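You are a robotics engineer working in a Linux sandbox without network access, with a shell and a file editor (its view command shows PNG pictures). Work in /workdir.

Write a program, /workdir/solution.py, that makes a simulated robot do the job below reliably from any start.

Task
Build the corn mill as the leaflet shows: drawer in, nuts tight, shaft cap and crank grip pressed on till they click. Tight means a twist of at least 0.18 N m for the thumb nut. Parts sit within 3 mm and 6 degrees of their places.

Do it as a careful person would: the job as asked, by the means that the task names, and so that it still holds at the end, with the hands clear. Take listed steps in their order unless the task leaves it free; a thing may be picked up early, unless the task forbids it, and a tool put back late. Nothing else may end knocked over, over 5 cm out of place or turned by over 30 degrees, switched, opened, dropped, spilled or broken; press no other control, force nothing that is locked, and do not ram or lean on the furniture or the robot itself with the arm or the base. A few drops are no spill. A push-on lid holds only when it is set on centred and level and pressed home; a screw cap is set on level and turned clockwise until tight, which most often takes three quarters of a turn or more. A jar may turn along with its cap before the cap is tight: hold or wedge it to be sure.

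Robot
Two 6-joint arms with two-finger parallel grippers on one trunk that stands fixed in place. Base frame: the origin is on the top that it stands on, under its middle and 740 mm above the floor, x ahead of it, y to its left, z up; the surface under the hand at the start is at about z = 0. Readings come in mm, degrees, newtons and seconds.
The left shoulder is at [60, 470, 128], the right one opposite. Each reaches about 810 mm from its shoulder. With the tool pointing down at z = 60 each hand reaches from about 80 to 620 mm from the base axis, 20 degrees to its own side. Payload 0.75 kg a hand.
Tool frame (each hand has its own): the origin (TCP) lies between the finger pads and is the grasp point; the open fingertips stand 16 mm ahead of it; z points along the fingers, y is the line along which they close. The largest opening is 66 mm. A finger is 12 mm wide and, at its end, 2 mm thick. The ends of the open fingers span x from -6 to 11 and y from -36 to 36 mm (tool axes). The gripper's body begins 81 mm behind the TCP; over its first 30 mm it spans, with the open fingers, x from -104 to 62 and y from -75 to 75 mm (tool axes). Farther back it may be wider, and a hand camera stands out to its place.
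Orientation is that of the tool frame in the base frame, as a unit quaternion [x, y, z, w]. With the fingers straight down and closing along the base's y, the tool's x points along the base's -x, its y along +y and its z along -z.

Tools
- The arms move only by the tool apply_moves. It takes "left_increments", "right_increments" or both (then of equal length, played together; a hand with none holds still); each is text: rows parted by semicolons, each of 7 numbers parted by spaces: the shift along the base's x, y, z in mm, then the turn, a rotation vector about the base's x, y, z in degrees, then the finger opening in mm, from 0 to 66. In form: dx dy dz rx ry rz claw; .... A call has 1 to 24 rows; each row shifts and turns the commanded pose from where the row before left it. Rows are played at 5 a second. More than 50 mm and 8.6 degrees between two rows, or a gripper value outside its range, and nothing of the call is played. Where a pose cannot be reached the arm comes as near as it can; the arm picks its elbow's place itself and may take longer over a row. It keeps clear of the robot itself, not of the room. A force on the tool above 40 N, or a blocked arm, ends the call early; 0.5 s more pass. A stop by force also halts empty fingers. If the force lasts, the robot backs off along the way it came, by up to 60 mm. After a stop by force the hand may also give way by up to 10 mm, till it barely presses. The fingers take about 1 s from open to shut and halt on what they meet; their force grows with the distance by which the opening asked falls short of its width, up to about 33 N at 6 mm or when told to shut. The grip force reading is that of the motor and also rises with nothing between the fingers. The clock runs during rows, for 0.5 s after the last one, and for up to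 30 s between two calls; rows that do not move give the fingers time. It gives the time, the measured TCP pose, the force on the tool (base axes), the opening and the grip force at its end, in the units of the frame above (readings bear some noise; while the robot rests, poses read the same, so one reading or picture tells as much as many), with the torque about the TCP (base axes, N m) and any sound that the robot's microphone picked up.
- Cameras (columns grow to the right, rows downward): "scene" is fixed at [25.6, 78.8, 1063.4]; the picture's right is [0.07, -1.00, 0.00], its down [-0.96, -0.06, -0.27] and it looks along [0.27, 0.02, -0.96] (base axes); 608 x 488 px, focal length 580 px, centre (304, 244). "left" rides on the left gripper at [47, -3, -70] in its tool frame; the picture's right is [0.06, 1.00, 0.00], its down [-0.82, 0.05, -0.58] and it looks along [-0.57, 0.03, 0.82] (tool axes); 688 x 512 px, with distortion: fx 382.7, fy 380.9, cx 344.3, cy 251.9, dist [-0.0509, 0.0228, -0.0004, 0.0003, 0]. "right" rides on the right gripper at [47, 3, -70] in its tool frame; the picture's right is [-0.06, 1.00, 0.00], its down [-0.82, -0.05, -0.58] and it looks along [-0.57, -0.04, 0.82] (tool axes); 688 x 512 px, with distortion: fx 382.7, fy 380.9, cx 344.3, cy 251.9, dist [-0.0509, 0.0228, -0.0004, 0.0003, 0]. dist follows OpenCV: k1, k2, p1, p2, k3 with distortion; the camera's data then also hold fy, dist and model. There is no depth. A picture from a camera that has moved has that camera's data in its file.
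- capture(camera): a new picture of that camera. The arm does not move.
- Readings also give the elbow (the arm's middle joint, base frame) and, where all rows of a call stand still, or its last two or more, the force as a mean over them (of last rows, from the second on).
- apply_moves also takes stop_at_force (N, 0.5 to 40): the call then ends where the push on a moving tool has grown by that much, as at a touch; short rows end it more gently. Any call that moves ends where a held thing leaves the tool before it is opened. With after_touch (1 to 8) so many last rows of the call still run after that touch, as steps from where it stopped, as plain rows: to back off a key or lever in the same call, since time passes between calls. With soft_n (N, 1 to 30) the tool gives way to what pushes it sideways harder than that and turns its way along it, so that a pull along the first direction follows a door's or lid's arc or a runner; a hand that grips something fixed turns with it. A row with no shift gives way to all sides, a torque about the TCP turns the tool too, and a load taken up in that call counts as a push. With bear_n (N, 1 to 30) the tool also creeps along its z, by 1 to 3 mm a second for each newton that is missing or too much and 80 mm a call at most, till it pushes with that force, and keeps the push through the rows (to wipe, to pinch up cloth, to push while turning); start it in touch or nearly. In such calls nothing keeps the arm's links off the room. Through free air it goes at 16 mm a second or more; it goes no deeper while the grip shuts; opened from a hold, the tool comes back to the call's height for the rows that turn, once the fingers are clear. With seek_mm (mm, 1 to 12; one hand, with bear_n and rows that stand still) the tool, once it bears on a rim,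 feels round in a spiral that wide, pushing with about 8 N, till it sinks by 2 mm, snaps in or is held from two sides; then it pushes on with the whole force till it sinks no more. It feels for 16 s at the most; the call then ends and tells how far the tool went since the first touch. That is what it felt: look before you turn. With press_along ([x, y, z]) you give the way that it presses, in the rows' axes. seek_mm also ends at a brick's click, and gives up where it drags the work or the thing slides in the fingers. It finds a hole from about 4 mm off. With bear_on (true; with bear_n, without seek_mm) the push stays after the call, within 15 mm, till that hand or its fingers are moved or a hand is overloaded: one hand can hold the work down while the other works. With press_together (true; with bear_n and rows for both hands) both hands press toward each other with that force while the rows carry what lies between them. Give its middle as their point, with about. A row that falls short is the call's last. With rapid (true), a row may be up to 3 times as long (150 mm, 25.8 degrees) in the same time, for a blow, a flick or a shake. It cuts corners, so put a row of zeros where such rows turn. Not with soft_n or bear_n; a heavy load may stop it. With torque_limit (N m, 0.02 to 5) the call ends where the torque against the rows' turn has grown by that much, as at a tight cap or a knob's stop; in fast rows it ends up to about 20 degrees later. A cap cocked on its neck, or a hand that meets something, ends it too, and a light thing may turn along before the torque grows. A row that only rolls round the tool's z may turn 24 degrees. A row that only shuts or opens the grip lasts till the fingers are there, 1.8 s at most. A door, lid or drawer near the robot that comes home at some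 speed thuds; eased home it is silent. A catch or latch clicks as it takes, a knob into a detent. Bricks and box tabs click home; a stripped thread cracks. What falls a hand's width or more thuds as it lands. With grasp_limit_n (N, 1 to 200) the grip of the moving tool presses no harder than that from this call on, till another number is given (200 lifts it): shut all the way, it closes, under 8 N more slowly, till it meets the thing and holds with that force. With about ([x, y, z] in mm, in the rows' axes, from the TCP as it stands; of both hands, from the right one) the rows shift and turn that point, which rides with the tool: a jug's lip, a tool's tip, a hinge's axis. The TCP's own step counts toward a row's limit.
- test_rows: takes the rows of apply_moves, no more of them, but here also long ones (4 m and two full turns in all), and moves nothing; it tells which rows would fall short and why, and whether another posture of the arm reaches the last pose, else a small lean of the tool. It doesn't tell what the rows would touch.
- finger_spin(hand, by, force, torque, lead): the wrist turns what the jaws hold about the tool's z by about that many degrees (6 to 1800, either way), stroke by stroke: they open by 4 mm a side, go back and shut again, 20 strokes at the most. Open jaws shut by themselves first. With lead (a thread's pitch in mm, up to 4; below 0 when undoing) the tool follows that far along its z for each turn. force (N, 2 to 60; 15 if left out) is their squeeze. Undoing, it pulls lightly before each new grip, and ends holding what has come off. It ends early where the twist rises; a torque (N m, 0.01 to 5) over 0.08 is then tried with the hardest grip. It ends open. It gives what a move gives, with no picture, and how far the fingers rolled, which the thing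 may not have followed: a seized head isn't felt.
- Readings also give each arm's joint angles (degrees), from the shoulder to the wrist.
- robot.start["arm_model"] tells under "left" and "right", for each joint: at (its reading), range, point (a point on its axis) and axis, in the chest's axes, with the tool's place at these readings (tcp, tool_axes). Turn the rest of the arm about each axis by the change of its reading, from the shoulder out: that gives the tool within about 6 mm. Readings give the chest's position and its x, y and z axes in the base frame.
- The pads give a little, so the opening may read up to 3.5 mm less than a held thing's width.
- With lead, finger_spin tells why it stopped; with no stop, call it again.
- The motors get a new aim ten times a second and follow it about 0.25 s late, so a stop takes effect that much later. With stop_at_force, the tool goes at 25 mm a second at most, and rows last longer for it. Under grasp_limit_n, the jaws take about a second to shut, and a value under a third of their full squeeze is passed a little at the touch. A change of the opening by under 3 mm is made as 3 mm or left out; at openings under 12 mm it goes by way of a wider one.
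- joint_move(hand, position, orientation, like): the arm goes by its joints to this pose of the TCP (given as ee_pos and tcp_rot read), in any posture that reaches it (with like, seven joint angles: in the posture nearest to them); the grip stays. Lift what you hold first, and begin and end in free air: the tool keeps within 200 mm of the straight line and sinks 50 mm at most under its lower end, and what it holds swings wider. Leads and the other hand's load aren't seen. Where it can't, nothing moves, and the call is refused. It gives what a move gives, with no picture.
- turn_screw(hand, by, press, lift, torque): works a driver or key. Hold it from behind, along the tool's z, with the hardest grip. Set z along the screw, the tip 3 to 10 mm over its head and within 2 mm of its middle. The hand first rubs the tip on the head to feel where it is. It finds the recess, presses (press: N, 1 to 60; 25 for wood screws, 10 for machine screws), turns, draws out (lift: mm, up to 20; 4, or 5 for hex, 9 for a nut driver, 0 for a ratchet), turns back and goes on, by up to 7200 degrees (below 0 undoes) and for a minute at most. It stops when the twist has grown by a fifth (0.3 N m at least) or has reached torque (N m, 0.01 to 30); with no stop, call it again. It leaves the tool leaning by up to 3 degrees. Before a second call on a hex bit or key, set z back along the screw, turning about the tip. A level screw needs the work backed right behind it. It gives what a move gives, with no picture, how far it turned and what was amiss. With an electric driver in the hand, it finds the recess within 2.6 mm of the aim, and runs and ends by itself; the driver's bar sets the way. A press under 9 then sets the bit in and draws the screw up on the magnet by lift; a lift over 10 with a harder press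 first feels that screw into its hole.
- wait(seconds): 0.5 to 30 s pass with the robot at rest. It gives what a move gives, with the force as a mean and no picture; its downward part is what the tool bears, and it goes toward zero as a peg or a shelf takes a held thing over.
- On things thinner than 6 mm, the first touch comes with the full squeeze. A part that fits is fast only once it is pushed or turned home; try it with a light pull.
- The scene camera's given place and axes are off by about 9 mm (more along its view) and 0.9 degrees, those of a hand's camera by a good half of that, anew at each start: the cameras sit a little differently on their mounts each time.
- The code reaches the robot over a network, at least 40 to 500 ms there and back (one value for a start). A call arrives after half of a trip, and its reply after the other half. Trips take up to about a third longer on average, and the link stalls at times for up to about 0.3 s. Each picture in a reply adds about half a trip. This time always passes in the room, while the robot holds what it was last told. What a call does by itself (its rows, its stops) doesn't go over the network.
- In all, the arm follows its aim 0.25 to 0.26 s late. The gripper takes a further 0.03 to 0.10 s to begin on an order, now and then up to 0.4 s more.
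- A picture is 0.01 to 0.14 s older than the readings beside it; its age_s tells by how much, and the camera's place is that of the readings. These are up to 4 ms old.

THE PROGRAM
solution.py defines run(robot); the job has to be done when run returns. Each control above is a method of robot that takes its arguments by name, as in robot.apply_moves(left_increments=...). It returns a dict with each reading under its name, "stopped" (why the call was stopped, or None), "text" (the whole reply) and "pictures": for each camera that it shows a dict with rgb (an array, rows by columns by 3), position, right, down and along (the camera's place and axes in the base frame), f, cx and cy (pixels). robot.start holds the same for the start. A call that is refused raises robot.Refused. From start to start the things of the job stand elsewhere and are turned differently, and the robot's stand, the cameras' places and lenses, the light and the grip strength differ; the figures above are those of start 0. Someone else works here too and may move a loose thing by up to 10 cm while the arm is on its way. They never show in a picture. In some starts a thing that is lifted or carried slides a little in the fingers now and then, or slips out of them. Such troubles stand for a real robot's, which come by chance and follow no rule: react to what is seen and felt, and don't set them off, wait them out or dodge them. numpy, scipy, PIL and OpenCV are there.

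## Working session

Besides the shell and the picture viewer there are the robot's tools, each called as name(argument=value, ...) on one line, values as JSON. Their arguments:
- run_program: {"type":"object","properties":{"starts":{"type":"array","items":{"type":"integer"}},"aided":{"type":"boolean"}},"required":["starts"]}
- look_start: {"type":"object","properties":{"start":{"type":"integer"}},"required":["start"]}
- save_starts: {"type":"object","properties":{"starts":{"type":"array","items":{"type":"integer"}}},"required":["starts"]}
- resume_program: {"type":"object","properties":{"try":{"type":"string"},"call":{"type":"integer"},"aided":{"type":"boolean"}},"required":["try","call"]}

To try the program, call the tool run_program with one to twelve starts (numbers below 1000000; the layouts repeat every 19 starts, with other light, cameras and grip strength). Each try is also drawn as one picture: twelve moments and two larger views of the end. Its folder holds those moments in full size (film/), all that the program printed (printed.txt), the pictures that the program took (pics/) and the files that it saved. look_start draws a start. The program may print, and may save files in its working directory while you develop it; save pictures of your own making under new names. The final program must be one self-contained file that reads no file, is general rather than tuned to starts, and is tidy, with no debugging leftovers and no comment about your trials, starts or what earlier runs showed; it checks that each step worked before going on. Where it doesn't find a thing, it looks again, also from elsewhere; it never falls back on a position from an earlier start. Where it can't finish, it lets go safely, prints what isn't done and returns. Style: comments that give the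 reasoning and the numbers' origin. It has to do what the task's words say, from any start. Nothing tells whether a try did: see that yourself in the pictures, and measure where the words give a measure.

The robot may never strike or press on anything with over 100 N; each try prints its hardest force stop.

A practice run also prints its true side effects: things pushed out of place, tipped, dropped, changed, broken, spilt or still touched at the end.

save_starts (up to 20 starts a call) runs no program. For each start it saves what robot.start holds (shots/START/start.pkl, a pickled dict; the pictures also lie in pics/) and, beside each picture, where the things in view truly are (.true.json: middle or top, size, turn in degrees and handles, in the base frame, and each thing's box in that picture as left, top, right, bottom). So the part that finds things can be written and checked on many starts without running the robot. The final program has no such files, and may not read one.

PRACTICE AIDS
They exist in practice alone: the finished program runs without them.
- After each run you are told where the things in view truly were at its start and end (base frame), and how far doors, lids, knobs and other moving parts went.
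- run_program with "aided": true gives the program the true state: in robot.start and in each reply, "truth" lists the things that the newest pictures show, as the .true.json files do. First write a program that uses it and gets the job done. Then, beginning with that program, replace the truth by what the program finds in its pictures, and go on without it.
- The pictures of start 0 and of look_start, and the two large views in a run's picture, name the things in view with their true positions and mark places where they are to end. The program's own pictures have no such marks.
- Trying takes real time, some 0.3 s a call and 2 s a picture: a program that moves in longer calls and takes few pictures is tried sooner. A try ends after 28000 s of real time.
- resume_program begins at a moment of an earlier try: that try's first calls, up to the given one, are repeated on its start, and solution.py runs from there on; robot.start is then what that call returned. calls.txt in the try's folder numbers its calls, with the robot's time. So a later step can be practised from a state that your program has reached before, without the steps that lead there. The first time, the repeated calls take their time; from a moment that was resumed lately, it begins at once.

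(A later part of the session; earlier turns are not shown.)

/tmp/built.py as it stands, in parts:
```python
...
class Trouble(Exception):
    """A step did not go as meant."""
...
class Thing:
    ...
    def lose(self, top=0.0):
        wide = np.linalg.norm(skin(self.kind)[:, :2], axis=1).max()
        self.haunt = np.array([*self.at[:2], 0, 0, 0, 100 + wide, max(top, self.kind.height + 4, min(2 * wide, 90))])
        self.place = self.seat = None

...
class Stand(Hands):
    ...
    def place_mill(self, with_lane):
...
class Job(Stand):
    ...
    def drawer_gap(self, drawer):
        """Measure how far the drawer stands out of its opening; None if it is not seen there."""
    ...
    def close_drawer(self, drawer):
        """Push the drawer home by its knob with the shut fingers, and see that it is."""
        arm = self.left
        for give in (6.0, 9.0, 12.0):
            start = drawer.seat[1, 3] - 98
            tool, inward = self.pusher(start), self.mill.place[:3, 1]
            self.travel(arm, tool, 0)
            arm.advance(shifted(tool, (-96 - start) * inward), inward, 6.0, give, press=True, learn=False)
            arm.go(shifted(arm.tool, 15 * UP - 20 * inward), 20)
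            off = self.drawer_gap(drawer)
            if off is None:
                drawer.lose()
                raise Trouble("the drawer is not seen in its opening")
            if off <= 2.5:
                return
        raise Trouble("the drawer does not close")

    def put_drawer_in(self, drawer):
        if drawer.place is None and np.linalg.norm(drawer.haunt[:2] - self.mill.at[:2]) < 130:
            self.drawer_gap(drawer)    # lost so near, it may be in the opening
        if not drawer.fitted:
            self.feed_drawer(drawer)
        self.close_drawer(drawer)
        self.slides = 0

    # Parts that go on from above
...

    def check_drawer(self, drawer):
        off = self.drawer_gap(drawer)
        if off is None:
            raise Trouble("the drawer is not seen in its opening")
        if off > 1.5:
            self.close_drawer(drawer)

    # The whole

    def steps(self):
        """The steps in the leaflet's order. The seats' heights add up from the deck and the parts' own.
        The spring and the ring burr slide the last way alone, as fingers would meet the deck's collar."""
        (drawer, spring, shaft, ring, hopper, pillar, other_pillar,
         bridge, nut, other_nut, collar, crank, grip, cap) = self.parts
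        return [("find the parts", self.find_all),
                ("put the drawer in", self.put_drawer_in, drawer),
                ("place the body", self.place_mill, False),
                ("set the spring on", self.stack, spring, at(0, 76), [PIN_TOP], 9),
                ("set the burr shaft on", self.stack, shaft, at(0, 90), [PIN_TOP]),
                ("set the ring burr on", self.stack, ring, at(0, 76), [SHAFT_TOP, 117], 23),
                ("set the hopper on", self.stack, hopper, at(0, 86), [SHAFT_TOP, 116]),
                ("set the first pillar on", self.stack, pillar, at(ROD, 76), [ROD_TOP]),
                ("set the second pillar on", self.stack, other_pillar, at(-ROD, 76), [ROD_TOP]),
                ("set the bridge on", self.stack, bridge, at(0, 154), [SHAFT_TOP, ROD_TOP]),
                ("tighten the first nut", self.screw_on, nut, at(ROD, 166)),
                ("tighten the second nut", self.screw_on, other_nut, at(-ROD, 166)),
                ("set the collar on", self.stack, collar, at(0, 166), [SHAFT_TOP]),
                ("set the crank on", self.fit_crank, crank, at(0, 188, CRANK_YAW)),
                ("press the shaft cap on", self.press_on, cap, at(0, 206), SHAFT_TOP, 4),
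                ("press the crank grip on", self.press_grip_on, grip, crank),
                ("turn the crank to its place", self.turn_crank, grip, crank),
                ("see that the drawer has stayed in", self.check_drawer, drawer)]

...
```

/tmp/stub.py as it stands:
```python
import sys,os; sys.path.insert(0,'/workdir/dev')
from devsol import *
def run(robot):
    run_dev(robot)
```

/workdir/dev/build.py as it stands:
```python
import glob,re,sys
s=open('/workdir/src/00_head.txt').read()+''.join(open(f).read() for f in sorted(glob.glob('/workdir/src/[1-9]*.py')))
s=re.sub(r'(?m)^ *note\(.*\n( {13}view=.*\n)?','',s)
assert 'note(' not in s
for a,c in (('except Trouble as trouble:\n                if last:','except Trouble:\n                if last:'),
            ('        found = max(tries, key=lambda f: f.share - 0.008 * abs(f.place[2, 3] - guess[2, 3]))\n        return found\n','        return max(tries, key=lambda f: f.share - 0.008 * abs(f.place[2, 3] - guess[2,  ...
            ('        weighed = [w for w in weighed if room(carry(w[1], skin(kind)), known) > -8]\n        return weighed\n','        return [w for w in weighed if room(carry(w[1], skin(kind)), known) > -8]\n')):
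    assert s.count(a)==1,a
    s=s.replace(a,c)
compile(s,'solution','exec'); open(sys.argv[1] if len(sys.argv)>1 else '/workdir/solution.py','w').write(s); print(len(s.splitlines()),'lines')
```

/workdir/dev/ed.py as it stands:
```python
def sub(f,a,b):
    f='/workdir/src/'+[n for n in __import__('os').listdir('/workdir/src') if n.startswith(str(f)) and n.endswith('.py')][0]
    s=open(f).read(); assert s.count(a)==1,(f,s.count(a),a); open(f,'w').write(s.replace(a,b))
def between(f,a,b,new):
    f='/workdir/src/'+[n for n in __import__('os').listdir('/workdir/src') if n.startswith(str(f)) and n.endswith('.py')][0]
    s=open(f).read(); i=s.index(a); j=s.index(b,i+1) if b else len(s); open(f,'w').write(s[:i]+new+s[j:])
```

run_program(starts=[80,4,23,61,17,10])

```text
start 80: the program ran to its end; ended at 417 s after 202 calls; force stops 0; side effects: none; picture: runs/038_start80/film.png
truly, at the start (base frame, mm): mill body middle [433.0, -10.0, 92.0], turned 102.0 degrees; meal drawer middle [430.0, 330.0, 29.0], turned -90.0 degrees; burr spring middle [266.0, -236.0, 11.0], turned -88.0 degrees; burr shaft middle [476.0, -228.0, 67.0], turned -88.0 degrees; ring burr middle [479.0, -290.0, 24.0], turned -88.0 degrees; hopper middle [154.0, 320.0, 32.0], turned 138.0 degrees; brass pillar middle [349.0, -168.0, 43.0], turned -88.0 degrees; brass pillar middle [409.0, -166.0, 43.0], turned -88.0 degrees; mill bridge middle [420.0, 220.0, 10.0], turned -90.0 degrees; shaft collar middle [474.0, -163.0, 15.0], turned -88.0 degrees; crank middle [371.0, -298.0, 16.0], turned -88.0 degrees; thumb nut middle [331.0, -234.0, 12.0], turned -88.0 degrees; thumb nut middle [396.0, -231.0, 12.0], turned -88.0 degrees; crank grip middle [274.0, -171.0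, 23.0], turned -88.0 degrees; shaft cap middle [275.0, 230.0, 13.0], turned -90.0 degrees; mill burr tray middle [376.0, -232.0, 10.0], turned -88.0 degrees
truly, at the end (base frame, mm): mill body middle [109.0, 149.0, 92.0], turned 178.0 degrees; meal drawer middle [108.0, 176.0, 38.0], turned 178.0 degrees; burr spring middle [266.0, -236.0, 11.0], turned -88.0 degrees; burr shaft middle [476.0, -228.0, 67.0], turned -88.0 degrees; ring burr middle [479.0, -290.0, 24.0], turned -88.0 degrees; hopper middle [154.0, 320.0, 32.0], turned 138.0 degrees; brass pillar middle [349.0, -168.0, 43.0], turned -88.0 degrees; brass pillar middle [409.0, -166.0, 43.0], turned -88.0 degrees; mill bridge middle [420.0, 220.0, 10.0], turned -90.0 degrees; shaft collar middle [474.0, -163.0, 15.0], turned -88.0 degrees; crank middle [371.0, -298.0, 16.0], turned -88.0 degrees; thumb nut middle [331.0, -234.0, 12.0], turned -88.0 degrees; thumb nut middle [396.0, -231.0, 12.0], turned -88.0 degrees; crank grip middle [274.0, -171.0, 23.0], turned -88.0 degrees; shaft cap middle [275.0, 230.0, 13.0], turned -90.0 degrees; mill burr tray middle [376.0, -232.0, 10.0], turned -88.0 degrees
done

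start 4: the program ran to its end; ended at 429 s after 220 calls; force stops 0; side effects: none; picture: runs/038_start4/film.png
truly, at the start (base frame, mm): mill body middle [433.0, -9.0, 92.0], turned 102.0 degrees; meal drawer middle [429.0, 330.0, 29.0], turned -90.0 degrees; burr spring middle [267.0, -236.0, 11.0], turned -88.0 degrees; burr shaft middle [476.0, -228.0, 67.0], turned -88.0 degrees; ring burr middle [479.0, -290.0, 24.0], turned -88.0 degrees; hopper middle [154.0, 320.0, 32.0], turned 138.0 degrees; brass pillar middle [349.0, -168.0, 43.0], turned -88.0 degrees; brass pillar middle [409.0, -166.0, 43.0], turned -88.0 degrees; mill bridge middle [420.0, 220.0, 10.0], turned -90.0 degrees; shaft collar middle [474.0, -163.0, 15.0], turned -88.0 degrees; crank middle [371.0, -298.0, 16.0], turned -88.0 degrees; thumb nut middle [331.0, -233.0, 12.0], turned -88.0 degrees; thumb nut middle [396.0, -231.0, 12.0], turned -88.0 degrees; crank grip middle [274.0, -171.0, 23.0], turned -88.0 degrees; shaft cap middle [275.0, 230.0, 13.0], turned -90.0 degrees; mill burr tray middle [376.0, -232.0, 10.0], turned -88.0 degrees
truly, at the end (base frame, mm): mill body middle [140.0, 111.0, 92.0], turned -166.0 degrees; meal drawer middle [134.0, 135.0, 38.0], turned -165.0 degrees; burr spring middle [267.0, -236.0, 11.0], turned -88.0 degrees; burr shaft middle [476.0, -228.0, 67.0], turned -88.0 degrees; ring burr middle [479.0, -290.0, 24.0], turned -88.0 degrees; hopper middle [154.0, 320.0, 32.0], turned 138.0 degrees; brass pillar middle [349.0, -168.0, 43.0], turned -88.0 degrees; brass pillar middle [409.0, -166.0, 43.0], turned -88.0 degrees; mill bridge middle [420.0, 220.0, 10.0], turned -90.0 degrees; shaft collar middle [474.0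, -163.0, 15.0], turned -88.0 degrees; crank middle [371.0, -298.0, 16.0], turned -88.0 degrees; thumb nut middle [331.0, -233.0, 12.0], turned -88.0 degrees; thumb nut middle [396.0, -231.0, 12.0], turned -88.0 degrees; crank grip middle [274.0, -171.0, 23.0], turned -88.0 degrees; shaft cap middle [275.0, 230.0, 13.0], turned -90.0 degrees; mill burr tray middle [376.0, -232.0, 10.0], turned -88.0 degrees
done

start 23: the program ran to its end; ended at 421 s after 222 calls; force stops 0; side effects: none; picture: runs/038_start23/film.png
truly, at the start (base frame, mm): mill body middle [433.0, -9.0, 92.0], turned 102.0 degrees; meal drawer middle [429.0, 330.0, 29.0], turned -90.0 degrees; burr spring middle [267.0, -236.0, 11.0], turned -88.0 degrees; burr shaft middle [476.0, -228.0, 67.0], turned -88.0 degrees; ring burr middle [479.0, -290.0, 24.0], turned -88.0 degrees; hopper middle [154.0, 320.0, 32.0], turned 138.0 degrees; brass pillar middle [349.0, -168.0, 43.0], turned -88.0 degrees; brass pillar middle [409.0, -166.0, 43.0], turned -88.0 degrees; mill bridge middle [420.0, 220.0, 10.0], turned -90.0 degrees; shaft collar middle [474.0, -163.0, 15.0], turned -88.0 degrees; crank middle [371.0, -298.0, 16.0], turned -88.0 degrees; thumb nut middle [331.0, -233.0, 12.0], turned -88.0 degrees; thumb nut middle [396.0, -231.0, 12.0], turned -88.0 degrees; crank grip middle [274.0, -171.0, 23.0], turned -88.0 degrees; shaft cap middle [275.0, 230.0, 13.0], turned -90.0 degrees; mill drawer tray middle [370.0, 290.0, 6.0], turned -90.0 degrees
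truly, at the end (base frame, mm): mill body middle [109.0, 153.0, 92.0], turned 178.0 degrees; meal drawer middle [108.0, 182.0, 38.0], turned 178.0 degrees; burr spring middle [267.0, -236.0, 11.0], turned -88.0 degrees; burr shaft middle [476.0, -228.0, 67.0], turned -88.0 degrees; ring burr middle [479.0, -290.0, 24.0], turned -88.0 degrees; hopper middle [154.0, 320.0, 32.0], turned 138.0 degrees; brass pillar middle [349.0, -168.0, 43.0], turned -88.0 degrees; brass pillar middle [409.0, -166.0, 43.0], turned -88.0 degrees; mill bridge middle [420.0, 220.0, 10.0], turned -90.0 degrees; shaft collar middle [474.0, -163.0, 15.0], turned -88.0 degrees; crank middle [371.0, -298.0, 16.0], turned -88.0 degrees; thumb nut middle [331.0, -233.0, 12.0], turned -88.0 degrees; thumb nut middle [396.0, -231.0, 12.0], turned -88.0 degrees; crank grip middle [274.0, -171.0, 23.0], turned -88.0 degrees; shaft cap middle [275.0, 230.0, 13.0], turned -90.0 degrees; mill burr tray middle [376.0, -232.0, 10.0], turned -88.0 degrees
done

start 61: the program ran to its end; ended at 420 s after 238 calls; force stops 1, the hardest at 40 N; side effects: none; picture: runs/038_start61/film.png
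truly, at the start (base frame, mm): mill body middle [433.0, -10.0, 92.0], turned 102.0 degrees; meal drawer middle [430.0, 330.0, 29.0], turned -90.0 degrees; burr spring middle [266.0, -236.0, 11.0], turned -88.0 degrees; burr shaft middle [476.0, -228.0, 67.0], turned -88.0 degrees; ring burr middle [479.0, -290.0, 24.0], turned -88.0 degrees; hopper middle [154.0, 320.0, 32.0], turned 138.0 degrees; brass pillar middle [349.0, -168.0, 43.0], turned -88.0 degrees; brass pillar middle [409.0, -166.0, 43.0], turned -88.0 degrees; mill bridge middle [420.0, 220.0, 10.0], turned -90.0 degrees; shaft collar middle [474.0, -163.0, 15.0], turned -88.0 degrees; crank middle [371.0, -298.0, 16.0], turned -88.0 degrees; thumb nut middle [331.0, -234.0, 12.0], turned -88.0 degrees; thumb nut middle [396.0, -231.0, 12.0], turned -88.0 degrees; crank grip middle [274.0, -171.0, 23.0], turned -88.0 degrees; shaft cap middle [275.0, 230.0, 13.0], turned -90.0 degrees; mill burr tray middle [376.0, -232.0, 10.0], turned -88.0 degrees
truly, at the end (base frame, mm): mill body middle [114.0, 128.0, 92.0], turned 171.0 degrees; meal drawer middle [116.0, 155.0, 38.0], turned 171.0 degrees; burr spring middle [266.0, -236.0, 11.0], turned -88.0 degrees; burr shaft middle [476.0, -228.0, 67.0], turned -88.0 degrees; ring burr middle [479.0, -290.0, 24.0], turned -88.0 degrees; hopper middle [154.0, 320.0, 32.0], turned 138.0 degrees; brass pillar middle [349.0, -168.0, 43.0], turned -88.0 degrees; brass pillar middle [409.0, -166.0, 43.0], turned -88.0 degrees; mill bridge middle [420.0, 220.0, 10.0], turned -90.0 degrees; shaft collar middle [474.0, -163.0, 15.0], turned -88.0 degrees; crank middle [371.0, -298.0, 16.0], turned -88.0 degrees; thumb nut middle [331.0, -234.0, 12.0],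 turned -88.0 degrees; thumb nut middle [396.0, -231.0, 12.0], turned -88.0 degrees; crank grip middle [274.0, -171.0, 23.0], turned -88.0 degrees; shaft cap middle [275.0, 230.0, 13.0], turned -90.0 degrees; mill burr tray middle [376.0, -232.0, 10.0], turned -88.0 degrees
done

start 17: the program ran to its end; ended at 368 s after 215 calls; force stops 9, the hardest at 40 N; side effects: none; picture: runs/038_start17/film.png
truly, at the start (base frame, mm): mill body middle [358.0, -14.0, 92.0], turned -98.0 degrees; meal drawer middle [379.0, 330.0, 29.0], turned -90.0 degrees; burr spring middle [212.0, -246.0, 11.0], turned -90.0 degrees; burr shaft middle [422.0, -247.0, 67.0], turned -90.0 degrees; ring burr middle [422.0, -309.0, 24.0], turned -90.0 degrees; hopper middle [232.0, 366.0, 36.0], turned -105.0 degrees; brass pillar middle [297.0, -181.0, 43.0], turned -90.0 degrees; brass pillar middle [357.0, -182.0, 43.0], turned -90.0 degrees; mill bridge middle [370.0, 220.0, 10.0], turned -90.0 degrees; shaft collar middle [422.0, -182.0, 15.0], turned -90.0 degrees; crank middle [314.0, -312.0, 16.0], turned -90.0 degrees; thumb nut middle [277.0, -246.0, 12.0], turned -90.0 degrees; thumb nut middle [342.0, -247.0, 12.0], turned -90.0 degrees; crank grip middle [222.0, -181.0, 23.0], turned -90.0 degrees; shaft cap middle [225.0, 230.0, 13.0], turned -90.0 degrees; mill burr tray middle [322.0, -246.0, 10.0], turned -90.0 degrees
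truly, at the end (base frame, mm): mill body middle [114.0, 111.0, 92.0], turned -123.0 degrees; meal drawer middle [96.0, 123.0, 38.0], turned -123.0 degrees; burr spring middle [212.0, -246.0, 11.0], turned -90.0 degrees; burr shaft middle [422.0, -247.0, 67.0], turned -90.0 degrees; ring burr middle [422.0, -309.0, 24.0], turned -90.0 degrees; hopper middle [258.0, 316.0, 36.0], turned -105.0 degrees; brass pillar middle [297.0, -181.0, 43.0], turned -90.0 degrees; brass pillar middle [357.0, -182.0, 43.0], turned -90.0 degrees; mill bridge middle [370.0, 220.0, 10.0], turned -90.0 degrees; shaft collar middle [422.0, -182.0, 15.0], turned -90.0 degrees; crank middle [314.0, -312.0, 16.0], turned -90.0 degrees; thumb nut middle [277.0, -246.0, 12.0], turned -90.0 degrees; thumb nut middle [342.0, -247.0, 12.0], turned -90.0 degrees; crank grip middle [222.0, -181.0, 23.0], turned -90.0 degrees; shaft cap middle [225.0, 230.0, 13.0], turned -90.0 degrees; mill burr tray middle [322.0, -246.0, 10.0], turned -90.0 degrees
done

start 10: the program ran to its end; ended at 446 s after 249 calls; force stops 3, the hardest at 40 N; side effects: none; picture: runs/038_start10/film.png
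truly, at the start (base frame, mm): mill body middle [349.0, -7.0, 92.0], turned 83.0 degrees; meal drawer middle [369.0, 333.0, 29.0], turned -87.0 degrees; burr spring middle [210.0, -230.0, 11.0], turned -90.0 degrees; burr shaft middle [420.0, -230.0, 67.0], turned -90.0 degrees; ring burr middle [420.0, -292.0, 24.0], turned -90.0 degrees; hopper middle [216.0, 327.0, 36.0], turned 146.0 degrees; brass pillar middle [295.0, -165.0, 43.0], turned -90.0 degrees; brass pillar middle [355.0, -165.0, 43.0], turned -90.0 degrees; mill bridge middle [366.0, 222.0, 10.0], turned -87.0 degrees; shaft collar middle [420.0, -165.0, 15.0], turned -90.0 degrees; crank middle [313.0, -296.0, 16.0], turned -90.0 degrees; thumb nut middle [275.0, -230.0, 12.0], turned -90.0 degrees; thumb nut middle [340.0, -230.0, 12.0], turned -90.0 degrees; crank grip middle [220.0, -165.0, 23.0], turned -90.0 degrees; shaft cap middle [221.0, 224.0, 13.0], turned -87.0 degrees; mill burr tray middle [320.0, -230.0, 10.0], turned -90.0 degrees
truly, at the end (base frame, mm): mill body middle [109.0, 88.0, 92.0], turned 148.0 degrees; meal drawer middle [118.0, 107.0, 38.0], turned 148.0 degrees; burr spring middle [210.0, -230.0, 11.0], turned -90.0 degrees; burr shaft middle [420.0, -230.0, 67.0], turned -90.0 degrees; ring burr middle [420.0, -292.0, 24.0], turned -90.0 degrees; brass pillar middle [295.0, -165.0, 43.0], turned -90.0 degrees; brass pillar middle [355.0, -165.0, 43.0], turned -90.0 degrees; mill bridge middle [366.0, 222.0, 10.0], turned -87.0 degrees; shaft collar middle [420.0, -165.0, 15.0], turned -90.0 degrees; crank middle [313.0, -296.0, 16.0], turned -90.0 degrees; thumb nut middle [275.0, -230.0, 12.0], turned -90.0 degrees; thumb nut middle [340.0, -230.0, 12.0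], turned -90.0 degrees; crank grip middle [220.0, -165.0, 23.0], turned -90.0 degrees; shaft cap middle [221.0, 224.0, 13.0], turned -87.0 degrees; mill burr tray middle [320.0, -230.0, 10.0], turned -90.0 degrees; dishcloth middle [272.0, -571.0, 18.0], its own corners [[263.0, -483.0, 3.0], [205.0, -606.0, 1.0], [315.0, -666.0, 1.0], [358.0, -457.0, 1.0]], 29% lying open
done
```

```bash
cd /workdir; for s in 80 23 17; do echo == $s; grep -E "slide|stand|gap|push|TROUBLE|STEP|turned" runs/038_start$s/notes.txt | cut -c1-150; done; grep -E "gap|push" runs/037_start80/notes.txt
```

```text
== 80
0 ## STEP 0 find the parts
50 ## STEP 1 put the drawer in
50 stand [432.4 -16.1] [208.4 55.9] [120.4 111.9]
53 slide 58.10 [-85.8 27.3 -0.0] [11.9 5.9 3.9 1.9]
75 turned 40.00
75 stand [378.6 27.5] [194.6 11.5]
77 slide 0 [-139.4 -12.8 -0.0] [7.9 1.9 0.1 0.1]
102 turned 25.00
102 stand [237.8 9.2] [157.8 25.2]
104 slide 0 [-79.6 15.1 0.0] [0.0 0.0 0.0 0.0]
128 turned -340.00
128 stand [162.7 26.0]
175 push [-4.4 20.9 6.1]
179 drawer gap 0.00 0.69 0.82
179 ## STEP 2 place the body
179 stand [162.7 26.2] [106.7 154.2]
181 slide 0 [-56.0 127.7 0.0] [0.2 0.2 0.2 0.2]
202 turned 350.00
202 stand [107.2 148.1]
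== 23
0 ## STEP 0 find the parts
54 ## STEP 1 put the drawer in
54 stand [433.0 -14.6] [201.0 57.4] [121.0 113.4]
56 slide 58.10 [-86.0 26.7 -0.0] [12.0 6.0 2.0 0.0]
77 turned 35.00
77 stand [375.9 26.6] [191.9 18.6]
79 slide 0 [-139.9 -6.3 -0.0] [8.0 2.0 0.1 0.1]
104 turned 25.00
104 stand [241.7 19.3] [161.7 -12.7]
106 slide 0 [-79.4 -32.2 0.0] [0.1 0.1 0.1 0.1]
128 turned -335.00
128 stand [160.5 -15.9]
176 push [-3.3 23.4 7.4]
180 drawer gap 0.00 0.63 0.76
180 ## STEP 2 place the body
180 stand [160.2 -15.7] [152.2 80.3] [104.2 152.3]
182 slide 0 [-6.9 95.6 0.0] [0.0 0.0 0.0 0.0]
201 turned 0.00
201 stand [155.9 76.1] [107.9 156.1]
203 slide 0 [-48.5 79.3 0.0] [0.1 0.1 0.1 0.1]
222 turned 350.00
222 stand [106.2 152.8]
== 17
0 ## STEP 0 find the parts
42 ## STEP 1 put the drawer in
42 stand [362.8 -13.5] [290.8 74.5]
45 slide 0 [-71.6 88.0 0.0] [14.0 8.0 4.0 2.0]
66 turned 0.00
66 stand [357.3 -7.0] [293.3 73.0]
68 slide 0 [-64.3 80.2 -0.0] [12.0 6.0 4.0 2.0]
95 turned -5.00
95 stand [327.3 27.4] [143.3 91.4]
97 slide 0 [-132.3 45.9 -0.0] [0.1 0.1 0.1 0.1]
120 turned -5.00
120 stand [196.4 77.0]
169 push [-7.7 14.0 1.7]
173 drawer gap -0.50 0.60 0.90
173 ## STEP 2 place the body
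173 stand [196.2 77.4] [140.2 93.4]
175 slide 0 [-55.8 16.2 0.0] [0.2 0.2 0.2 0.2]
194 turned -15.00
194 stand [134.1 86.4] [110.1 110.4]
196 slide 0 [-24.0 24.0 -0.0] [0.2 0.2 0.2 0.2]
215 turned 0.00
215 stand [117.9 111.4]
172 push [-4.6 21.3 5.9]
176 drawer gap 0.00 0.57 0.63
1196 drawer gap 5.50 0.46 0.71
1204 push [-2.8 16.9 6.4]
1208 drawer gap 1.00 0.54 0.63
```

```bash
cd /workdir/dev; cat > /tmp/e8.py <<'EOF'
import sys; sys.path.insert(0,'/workdir/dev')
from ed import *
sub(80,'''        """Push the drawer home by its knob with the shut fingers, and see that it is."""''',
'''        """Push the drawer home by its knob with the shut fingers; tell whether it is then seen there."""''')
sub(80,'''            if off is None:
                drawer.lose()
                raise Trouble("the drawer is not seen in its opening")
            if off <= 2.5:
                return
''','''            if off is None or off <= 2.5:
                return off is not None
''')
sub(80,'''        self.close_drawer(drawer)
        self.slides = 0
''','''        if not self.close_drawer(drawer):
            drawer.lose()
            raise Trouble("the drawer is not seen in its opening")
        self.slides = 0

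    def check_drawer(self, drawer):
        off = self.drawer_gap(drawer)
        if off is None or off > 1.5 and not self.close_drawer(drawer):
            raise Trouble("the drawer is not seen in its opening")

    def place_body(self, drawer):
        self.place_mill(False)
        # Sliding shakes the drawer out by some millimetres. Where loose parts keep the hand from
        # it now, that is left for the last step.
        if self.slides:
            with contextlib.suppress(Trouble):
                self.check_drawer(drawer)
''')
sub(80,'''    def check_drawer(self, drawer):
        off = self.drawer_gap(drawer)
        if off is None:
            raise Trouble("the drawer is not seen in its opening")
        if off > 1.5:
            self.close_drawer(drawer)

''','')
sub(80,'''("place the body", self.place_mill, False)''','''("place the body", self.place_body, drawer)''')
EOF
python3 /tmp/e8.py; cd ..; python3 dev/build.py /tmp/built.py; python3 dev/unused.py /tmp/built.py | cut -c1-100; cp /tmp/stub.py solution.py; cat dev/sum.sh
```

```text
2662 lines
unused arg blocks rays 229
longest 120 >130: 0 >120: 0
['    """The places where a picture best shows a shape: its edges are tried, in each of the poses,',
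triple blank 0
#!/bin/bash
# usage: sum.sh 031
for r in /workdir/runs/$1_*; do echo "== ${r##*/}  $(grep ' crank [01]\.' $r/notes.txt | tail -1 | cut -d' ' -f3-5) gates $(grep -c ' gate ' $r/notes.txt) marks? $(grep -c 'spot mill' $r/notes.txt)"; grep "DROP\|TROUBLE\|righting\|EXC\| seat [5-9]\| seat 1[0-9]" $r/notes.txt | cut -c1-130; done
```

run_program(starts=[99,81,82,83,84,85,86,87])

```text
start 99: the program ran to its end; ended at 1737 s after 916 calls; force stops 2, the hardest at 40 N; side effects: none; picture: runs/039_start99/film.png
truly, at the start (base frame, mm): mill body middle [433.0, -10.0, 92.0], turned 102.0 degrees; meal drawer middle [430.0, 330.0, 29.0], turned -90.0 degrees; burr spring middle [266.0, -236.0, 11.0], turned -88.0 degrees; burr shaft middle [476.0, -228.0, 67.0], turned -88.0 degrees; ring burr middle [479.0, -290.0, 24.0], turned -88.0 degrees; hopper middle [154.0, 320.0, 32.0], turned 138.0 degrees; brass pillar middle [349.0, -168.0, 43.0], turned -88.0 degrees; brass pillar middle [409.0, -166.0, 43.0], turned -88.0 degrees; mill bridge middle [420.0, 220.0, 10.0], turned -90.0 degrees; shaft collar middle [474.0, -163.0, 15.0], turned -88.0 degrees; crank middle [371.0, -298.0, 16.0], turned -88.0 degrees; thumb nut middle [331.0, -234.0, 12.0], turned -88.0 degrees; thumb nut middle [396.0, -231.0, 12.0], turned -88.0 degrees; crank grip middle [274.0, -171.0, 23.0], turned -88.0 degrees; shaft cap middle [275.0, 230.0, 13.0], turned -90.0 degrees; mill burr tray middle [376.0, -232.0, 10.0], turned -88.0 degrees
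truly, at the end (base frame, mm): mill body middle [130.0, 104.0, 92.0], turned -174.0 degrees; meal drawer middle [126.0, 125.0, 38.0], turned -174.0 degrees; burr shaft middle [137.0, 49.0, 129.0], turned -94.0 degrees; ring burr middle [131.0, 101.0, 101.0], turned -28.0 degrees; hopper middle [127.0, 107.0, 146.0], turned -70.0 degrees; brass pillar middle [349.0, -168.0, 43.0], turned -88.0 degrees; brass pillar middle [409.0, -166.0, 43.0], turned -88.0 degrees; mill bridge middle [420.0, 220.0, 10.0], turned -90.0 degrees; shaft collar middle [474.0, -163.0, 15.0], turned -88.0 degrees; crank middle [371.0, -298.0, 16.0], turned -88.0 degrees; thumb nut middle [331.0, -234.0, 12.0], turned -88.0 degrees; thumb nut middle [396.0, -231.0, 12.0], turned -88.0 degrees; crank grip middle [274.0, -171.0, 23.0], turned -88.0 degrees; shaft cap middle [275.0, 230.0, 13.0], turned -90.0 degrees; dishcloth middle [322.0, -571.0, 18.0], its own corners [[313.0, -483.0, 3.0], [255.0, -606.0, 1.0], [365.0, -666.0, 1.0], [408.0, -457.0, 1.0]], 29% lying open; mill burr tray middle [376.0, -232.0, 10.0], turned -88.0 degrees
step 6 devlib.Trouble: these are not found on the table: hopper

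start 81: the program ran to its end; ended at 1858 s after 1131 calls; force stops 0; side effects: none; picture: runs/039_start81/film.png
truly, at the start (base frame, mm): mill body middle [394.0, 107.0, 92.0], turned -167.0 degrees; meal drawer middle [430.0, 430.0, 29.0], turned -90.0 degrees; burr spring middle [260.0, -130.0, 11.0], turned -90.0 degrees; burr shaft middle [470.0, -130.0, 67.0], turned -90.0 degrees; ring burr middle [470.0, -192.0, 24.0], turned -90.0 degrees; hopper middle [235.0, 539.0, 32.0], turned 150.0 degrees; brass pillar middle [345.0, -65.0, 43.0], turned -90.0 degrees; brass pillar middle [405.0, -65.0, 43.0], turned -90.0 degrees; mill bridge middle [420.0, 320.0, 10.0], turned -90.0 degrees; shaft collar middle [470.0, -65.0, 15.0], turned -90.0 degrees; crank middle [363.0, -196.0, 16.0], turned -90.0 degrees; thumb nut middle [325.0, -130.0, 12.0], turned -90.0 degrees; thumb nut middle [390.0, -130.0, 12.0], turned -90.0 degrees; crank grip middle [270.0, -65.0, 23.0], turned -90.0 degrees; shaft cap middle [275.0, 330.0, 13.0], turned -90.0 degrees; mill burr tray middle [370.0, -130.0, 10.0], turned -90.0 degrees
truly, at the end (base frame, mm): mill body middle [242.0, 148.0, 92.0], turned -139.0 degrees; meal drawer middle [227.0, 165.0, 38.0], turned -139.0 degrees; burr shaft middle [240.0, 150.0, 153.0], turned -78.0 degrees; ring burr middle [240.0, 150.0, 96.0], turned -79.0 degrees; hopper middle [241.0, 149.0, 118.0], turned -97.0 degrees; brass pillar middle [285.0, 188.0, 115.0], turned -150.0 degrees; brass pillar middle [196.0, 112.0, 115.0], turned 64.0 degrees; mill bridge middle [239.0, 150.0, 160.0], turned 131.0 degrees; shaft collar middle [239.0, 150.0, 177.0], turned -3.0 degrees; crank middle [202.0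, 142.0, 199.0], turned -78.0 degrees; thumb nut middle [284.0, 188.0, 174.0], turned -111.0 degrees; thumb nut middle [196.0, 113.0, 174.0], turned 69.0 degrees; crank grip middle [162.0, 133.0, 211.0], turned 40.0 degrees; shaft cap middle [239.0, 150.0, 215.0], turned -122.0 degrees; mill drawer tray middle [370.0, 390.0, 6.0], turned -90.0 degrees; dishcloth middle [322.0, -471.0, 18.0], its own corners [[313.0, -383.0, 3.0], [255.0, -506.0, 1.0], [365.0, -566.0, 1.0], [408.0, -357.0, 1.0]], 29% lying open
done

start 82: the program ran to its end; ended at 1790 s after 1124 calls; force stops 0; side effects: none; picture: runs/039_start82/film.png
truly, at the start (base frame, mm): mill body middle [317.0, 130.0, 92.0], turned -77.0 degrees; meal drawer middle [379.0, 430.0, 29.0], turned -90.0 degrees; burr spring middle [210.0, -130.0, 11.0], turned -90.0 degrees; burr shaft middle [420.0, -130.0, 67.0], turned -90.0 degrees; ring burr middle [420.0, -192.0, 24.0], turned -90.0 degrees; hopper middle [235.0, 435.0, 36.0], turned -90.0 degrees; brass pillar middle [295.0, -65.0, 43.0], turned -90.0 degrees; brass pillar middle [355.0, -65.0, 43.0], turned -90.0 degrees; mill bridge middle [370.0, 320.0, 10.0], turned -90.0 degrees; shaft collar middle [420.0, -65.0, 15.0], turned -90.0 degrees; crank middle [313.0, -196.0, 16.0], turned -90.0 degrees; thumb nut middle [275.0, -130.0, 12.0], turned -90.0 degrees; thumb nut middle [340.0, -130.0, 12.0], turned -90.0 degrees; crank grip middle [220.0, -65.0, 23.0], turned -90.0 degrees; shaft cap middle [225.0, 330.0, 13.0], turned -90.0 degrees; mill burr tray middle [320.0, -130.0, 10.0], turned -90.0 degrees
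truly, at the end (base frame, mm): mill body middle [263.0, 166.0, 92.0], turned -88.0 degrees; meal drawer middle [242.0, 165.0, 38.0], turned -88.0 degrees; burr shaft middle [260.0, 165.0, 153.0], turned -28.0 degrees; hopper middle [260.0, 165.0, 118.0], turned 122.0 degrees; brass pillar middle [258.0, 224.0, 115.0], turned -66.0 degrees; brass pillar middle [262.0, 108.0, 115.0], turned 114.0 degrees; mill bridge middle [261.0, 165.0, 160.0], turned -178.0 degrees; shaft collar middle [260.0, 164.0, 177.0], turned -42.0 degrees; crank middle [242.0, 131.0, 199.0], turned -28.0 degrees; thumb nut middle [258.0, 224.0, 174.0], turned 116.0 degrees; thumb nut middle [262.0, 108.0, 174.0], turned 108.0 degrees; crank grip middle [223.0, 94.0, 211.0], turned 28.0 degrees; shaft cap middle [260.0, 163.0, 215.0], turned -116.0 degrees; mill drawer tray middle [320.0, 390.0, 6.0], turned -90.0 degrees; dishcloth middle [273.0, -470.0, 18.0], its own corners [[263.0, -383.0, 3.0], [205.0, -506.0, 1.0], [315.0, -566.0, 1.0], [358.0, -356.0, 1.0]], 29% lying open; mill burr tray middle [319.0, -131.0, 10.0], turned -90.0 degrees
done

start 83: the program ran to its end; ended at 1793 s after 1099 calls; force stops 0; side effects: none; picture: runs/039_start83/film.png
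truly, at the start (base frame, mm): mill body middle [336.0, 54.0, 92.0], turned -145.0 degrees; meal drawer middle [420.0, 333.0, 29.0], turned -87.0 degrees; burr spring middle [260.0, -227.0, 11.0], turned -90.0 degrees; burr shaft middle [470.0, -226.0, 67.0], turned -90.0 degrees; ring burr middle [471.0, -288.0, 24.0], turned -90.0 degrees; hopper middle [248.0, 328.0, 36.0], turned -53.0 degrees; brass pillar middle [345.0, -162.0, 43.0], turned -90.0 degrees; brass pillar middle [405.0, -161.0, 43.0], turned -90.0 degrees; mill bridge middle [417.0, 223.0, 10.0], turned -87.0 degrees; shaft collar middle [470.0, -161.0, 15.0], turned -90.0 degrees; crank middle [363.0, -293.0, 16.0], turned -90.0 degrees; thumb nut middle [325.0, -227.0, 12.0], turned -90.0 degrees; thumb nut middle [390.0, -226.0, 12.0], turned -90.0 degrees; crank grip middle [270.0, -162.0, 23.0], turned -90.0 degrees; shaft cap middle [272.0, 224.0, 13.0], turned -87.0 degrees; mill burr tray middle [370.0, -226.0, 10.0], turned -90.0 degrees
truly, at the end (base frame, mm): mill body middle [118.0, 100.0, 92.0], turned -145.0 degrees; meal drawer middle [105.0, 116.0, 38.0], turned -145.0 degrees; burr shaft middle [116.0, 102.0, 153.0], turned -24.0 degrees; ring burr middle [117.0, 102.0, 96.0], turned -85.0 degrees; hopper middle [116.0, 102.0, 118.0], turned 101.0 degrees; brass pillar middle [164.0, 135.0, 115.0], turned -145.0 degrees; brass pillar middle [69.0, 68.0, 115.0], turned 36.0 degrees; mill bridge middle [117.0, 101.0, 160.0], turned 125.0 degrees; shaft collar middle [116.0, 101.0, 177.0], turned -75.0 degrees; crank middle [78.0, 98.0, 199.0], turned -84.0 degrees; thumb nut middle [164.0, 135.0, 174.0], turned -157.0 degrees; thumb nut middle [69.0, 69.0, 174.0], turned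 11.0 degrees; crank grip middle [37.0, 94.0, 212.0], turned -8.0 degrees; shaft cap middle [116.0, 101.0, 215.0], turned -125.0 degrees; mill drawer tray middle [363.0, 290.0, 6.0], turned -87.0 degrees; mill burr tray middle [370.0, -227.0, 10.0], turned -90.0 degrees
done

start 84: the program ran to its end; ended at 2167 s after 1122 calls; force stops 0; side effects: none; picture: runs/039_start84/film.png
truly, at the start (base frame, mm): mill body middle [307.0, 10.0, 92.0], turned -123.0 degrees; meal drawer middle [429.0, 330.0, 29.0], turned -90.0 degrees; burr shaft middle [468.0, -238.0, 67.0], turned -93.0 degrees; ring burr middle [465.0, -300.0, 24.0], turned -93.0 degrees; hopper middle [144.0, 311.0, 32.0], turned -148.0 degrees; brass pillar middle [346.0, -168.0, 43.0], turned -93.0 degrees; brass pillar middle [406.0, -171.0, 43.0], turned -93.0 degrees; mill bridge middle [420.0, 220.0, 10.0], turned -90.0 degrees; shaft collar middle [471.0, -174.0, 15.0], turned -93.0 degrees; crank middle [357.0, -299.0, 16.0], turned -93.0 degrees; thumb nut middle [323.0, -232.0, 12.0], turned -93.0 degrees; thumb nut middle [388.0, -235.0, 12.0], turned -93.0 degrees; shaft cap middle [275.0, 230.0, 13.0], turned -90.0 degrees; mill burr tray middle [368.0, -234.0, 10.0], turned -93.0 degrees; mill drawer tray middle [370.0, 290.0, 6.0], turned -90.0 degrees; dishcloth middle [323.0, -570.0, 18.0], its own corners [[313.0, -483.0, 3.0], [255.0, -606.0, 1.0], [365.0, -666.0, 1.0], [408.0, -456.0, 1.0]], 29% lying open
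truly, at the end (base frame, mm): mill body middle [131.0, 113.0, 92.0], turned -141.0 degrees; meal drawer middle [117.0, 129.0, 38.0], turned -141.0 degrees; burr shaft middle [129.0, 115.0, 153.0], turned -80.0 degrees; hopper middle [128.0, 116.0, 118.0], turned 12.0 degrees; brass pillar middle [174.0, 152.0, 115.0], turned -163.0 degrees; brass pillar middle [84.0, 78.0, 115.0], turned 18.0 degrees; mill bridge middle [129.0, 115.0, 160.0], turned 129.0 degrees; shaft collar middle [129.0, 115.0, 177.0], turned -85.0 degrees; crank middle [91.0, 109.0, 199.0], turned -80.0 degrees; thumb nut middle [174.0, 152.0, 174.0], turned 10.0 degrees; thumb nut middle [85.0, 78.0, 174.0], turned 20.0 degrees; crank grip middle [50.0, 101.0, 211.0], turned -24.0 degrees; shaft cap middle [127.0, 115.0, 215.0], turned -121.0 degrees; mill drawer tray middle [370.0, 290.0, 6.0], turned -90.0 degrees; mill burr tray middle [368.0, -234.0, 10.0], turned -93.0 degrees; dishcloth middle [323.0, -570.0, 18.0], its own corners [[313.0, -483.0, 3.0], [255.0, -606.0, 1.0], [365.0, -666.0, 1.0], [408.0, -456.0, 1.0]], 29% lying open
done

start 85: the program ran to its end; ended at 1813 s after 1124 calls; force stops 0; side effects: none; picture: runs/039_start85/film.png
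truly, at the start (base frame, mm): mill body middle [355.0, 48.0, 92.0], turned -132.0 degrees; meal drawer middle [379.0, 380.0, 29.0], turned -90.0 degrees; burr spring middle [210.0, -180.0, 11.0], turned -90.0 degrees; burr shaft middle [420.0, -180.0, 67.0], turned -90.0 degrees; ring burr middle [420.0, -242.0, 24.0], turned -90.0 degrees; hopper middle [140.0, 321.0, 32.0], turned -29.0 degrees; brass pillar middle [295.0, -115.0, 43.0], turned -90.0 degrees; brass pillar middle [355.0, -115.0, 43.0], turned -90.0 degrees; mill bridge middle [370.0, 270.0, 10.0], turned -90.0 degrees; shaft collar middle [420.0, -115.0, 15.0], turned -90.0 degrees; crank middle [313.0, -246.0, 16.0], turned -90.0 degrees; thumb nut middle [275.0, -180.0, 12.0], turned -90.0 degrees; thumb nut middle [340.0, -180.0, 12.0], turned -90.0 degrees; crank grip middle [220.0, -115.0, 23.0], turned -90.0 degrees; shaft cap middle [225.0, 280.0, 13.0], turned -90.0 degrees; mill burr tray middle [320.0, -180.0, 10.0], turned -90.0 degrees
truly, at the end (base frame, mm): mill body middle [111.0, 98.0, 92.0], turned -146.0 degrees; meal drawer middle [98.0, 114.0, 38.0], turned -146.0 degrees; ring burr middle [109.0, 100.0, 96.0], turned -98.0 degrees; hopper middle [109.0, 100.0, 118.0], turned 135.0 degrees; brass pillar middle [157.0, 134.0, 115.0], turned -169.0 degrees; brass pillar middle [62.0, 68.0, 115.0], turned 57.0 degrees; mill bridge middle [109.0, 101.0, 160.0], turned 124.0 degrees; shaft collar middle [108.0, 101.0, 177.0], turned -99.0 degrees; crank middle [70.0, 98.0, 199.0], turned -84.0 degrees; thumb nut middle [157.0, 133.0, 174.0], turned -176.0 degrees; thumb nut middle [61.0, 68.0, 174.0], turned 22.0 degrees; crank grip middle [29.0, 94.0, 211.0], turned -28.0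 degrees; shaft cap middle [107.0, 102.0, 215.0], turned -129.0 degrees; mill drawer tray middle [320.0, 340.0, 6.0], turned -90.0 degrees; dishcloth middle [273.0, -520.0, 18.0], its own corners [[263.0, -433.0, 3.0], [205.0, -556.0, 1.0], [315.0, -616.0, 1.0], [358.0, -406.0, 1.0]], 29% lying open; mill burr tray middle [320.0, -180.0, 10.0], turned -90.0 degrees
done

start 86: the program ran to its end; ended at 1887 s after 1131 calls; force stops 1, the hardest at 40 N; side effects: none; picture: runs/039_start86/film.png
truly, at the start (base frame, mm): mill body middle [349.0, -7.0, 92.0], turned 83.0 degrees; meal drawer middle [369.0, 333.0, 29.0], turned -87.0 degrees; burr spring middle [210.0, -230.0, 11.0], turned -90.0 degrees; burr shaft middle [420.0, -230.0, 67.0], turned -90.0 degrees; ring burr middle [420.0, -292.0, 24.0], turned -90.0 degrees; hopper middle [216.0, 327.0, 36.0], turned 146.0 degrees; brass pillar middle [295.0, -165.0, 43.0], turned -90.0 degrees; brass pillar middle [355.0, -165.0, 43.0], turned -90.0 degrees; mill bridge middle [366.0, 222.0, 10.0], turned -87.0 degrees; shaft collar middle [420.0, -165.0, 15.0], turned -90.0 degrees; crank middle [313.0, -296.0, 16.0], turned -90.0 degrees; thumb nut middle [275.0, -230.0, 12.0], turned -90.0 degrees; thumb nut middle [340.0, -230.0, 12.0], turned -90.0 degrees; crank grip middle [220.0, -165.0, 23.0], turned -90.0 degrees; shaft cap middle [221.0, 224.0, 13.0], turned -87.0 degrees; mill burr tray middle [320.0, -230.0, 10.0], turned -90.0 degrees
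truly, at the end (base frame, mm): mill body middle [114.0, 91.0, 92.0], turned 119.0 degrees; meal drawer middle [131.0, 102.0, 38.0], turned 119.0 degrees; burr shaft middle [116.0, 92.0, 153.0], turned -62.0 degrees; ring burr middle [116.0, 93.0, 96.0], turned -60.0 degrees; hopper middle [116.0, 93.0, 118.0], turned -123.0 degrees; brass pillar middle [145.0, 42.0, 115.0], turned 112.0 degrees; brass pillar middle [88.0, 143.0, 115.0], turned -61.0 degrees; mill bridge middle [116.0, 91.0, 160.0], turned -151.0 degrees; shaft collar middle [116.0, 91.0, 177.0], turned -63.0 degrees; crank middle [118.0, 129.0, 199.0], turned 178.0 degrees; thumb nut middle [145.0, 41.0, 174.0], turned 109.0 degrees; thumb nut middle [88.0, 143.0, 174.0], turned -96.0 degrees; crank grip middle [119.0, 170.0, 212.0], turned -122.0 degrees; shaft cap middle [116.0, 92.0, 215.0], turned -109.0 degrees; mill drawer tray middle [312.0, 290.0, 6.0], turned -87.0 degrees; mill burr tray middle [320.0, -230.0, 10.0], turned -90.0 degrees
done

start 87: the program ran to its end; ended at 1694 s after 1137 calls; force stops 0; side effects: none; picture: runs/039_start87/film.png
truly, at the start (base frame, mm): mill body middle [376.0, 150.0, 92.0], turned -122.0 degrees; meal drawer middle [429.0, 430.0, 29.0], turned -90.0 degrees; burr spring middle [260.0, -130.0, 11.0], turned -90.0 degrees; burr shaft middle [470.0, -130.0, 67.0], turned -90.0 degrees; ring burr middle [470.0, -192.0, 24.0], turned -90.0 degrees; hopper middle [267.0, 528.0, 32.0], turned -26.0 degrees; brass pillar middle [345.0, -65.0, 43.0], turned -90.0 degrees; brass pillar middle [405.0, -65.0, 43.0], turned -90.0 degrees; mill bridge middle [420.0, 320.0, 10.0], turned -90.0 degrees; shaft collar middle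 [470.0, -65.0, 15.0], turned -90.0 degrees; crank middle [363.0, -196.0, 16.0], turned -90.0 degrees; thumb nut middle [325.0, -130.0, 12.0], turned -90.0 degrees; thumb nut middle [390.0, -130.0, 12.0], turned -90.0 degrees; crank grip middle [270.0, -65.0, 23.0], turned -90.0 degrees; shaft cap middle [275.0, 330.0, 13.0], turned -90.0 degrees; mill burr tray middle [370.0, -130.0, 10.0], turned -90.0 degrees
truly, at the end (base frame, mm): mill body middle [241.0, 144.0, 92.0], turned -124.0 degrees; meal drawer middle [224.0, 154.0, 38.0], turned -124.0 degrees; burr shaft middle [238.0, 146.0, 153.0], turned -2.0 degrees; ring burr middle [239.0, 146.0, 96.0], turned -20.0 degrees; hopper middle [239.0, 146.0, 118.0], turned 77.0 degrees; brass pillar middle [271.0, 193.0, 115.0], turned -146.0 degrees; brass pillar middle [207.0, 97.0, 115.0], turned 80.0 degrees; mill bridge middle [239.0, 146.0, 160.0], turned 146.0 degrees; shaft collar middle [238.0, 146.0, 177.0], turned -15.0 degrees; crank middle [204.0, 128.0, 199.0], turned -62.0 degrees; thumb nut middle [271.0, 194.0, 174.0], turned -95.0 degrees; thumb nut middle [207.0, 97.0, 174.0], turned 85.0 degrees; crank grip middle [167.0, 109.0, 211.0], turned 104.0 degrees; shaft cap middle [237.0, 146.0, 215.0], turned -121.0 degrees; dishcloth middle [323.0, -470.0, 18.0], its own corners [[313.0, -383.0, 3.0], [255.0, -506.0, 1.0], [365.0, -566.0, 1.0], [408.0, -356.0, 1.0]], 29% lying open; mill drawer tray middle [370.0, 390.0, 6.0], turned -90.0 degrees
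done
```

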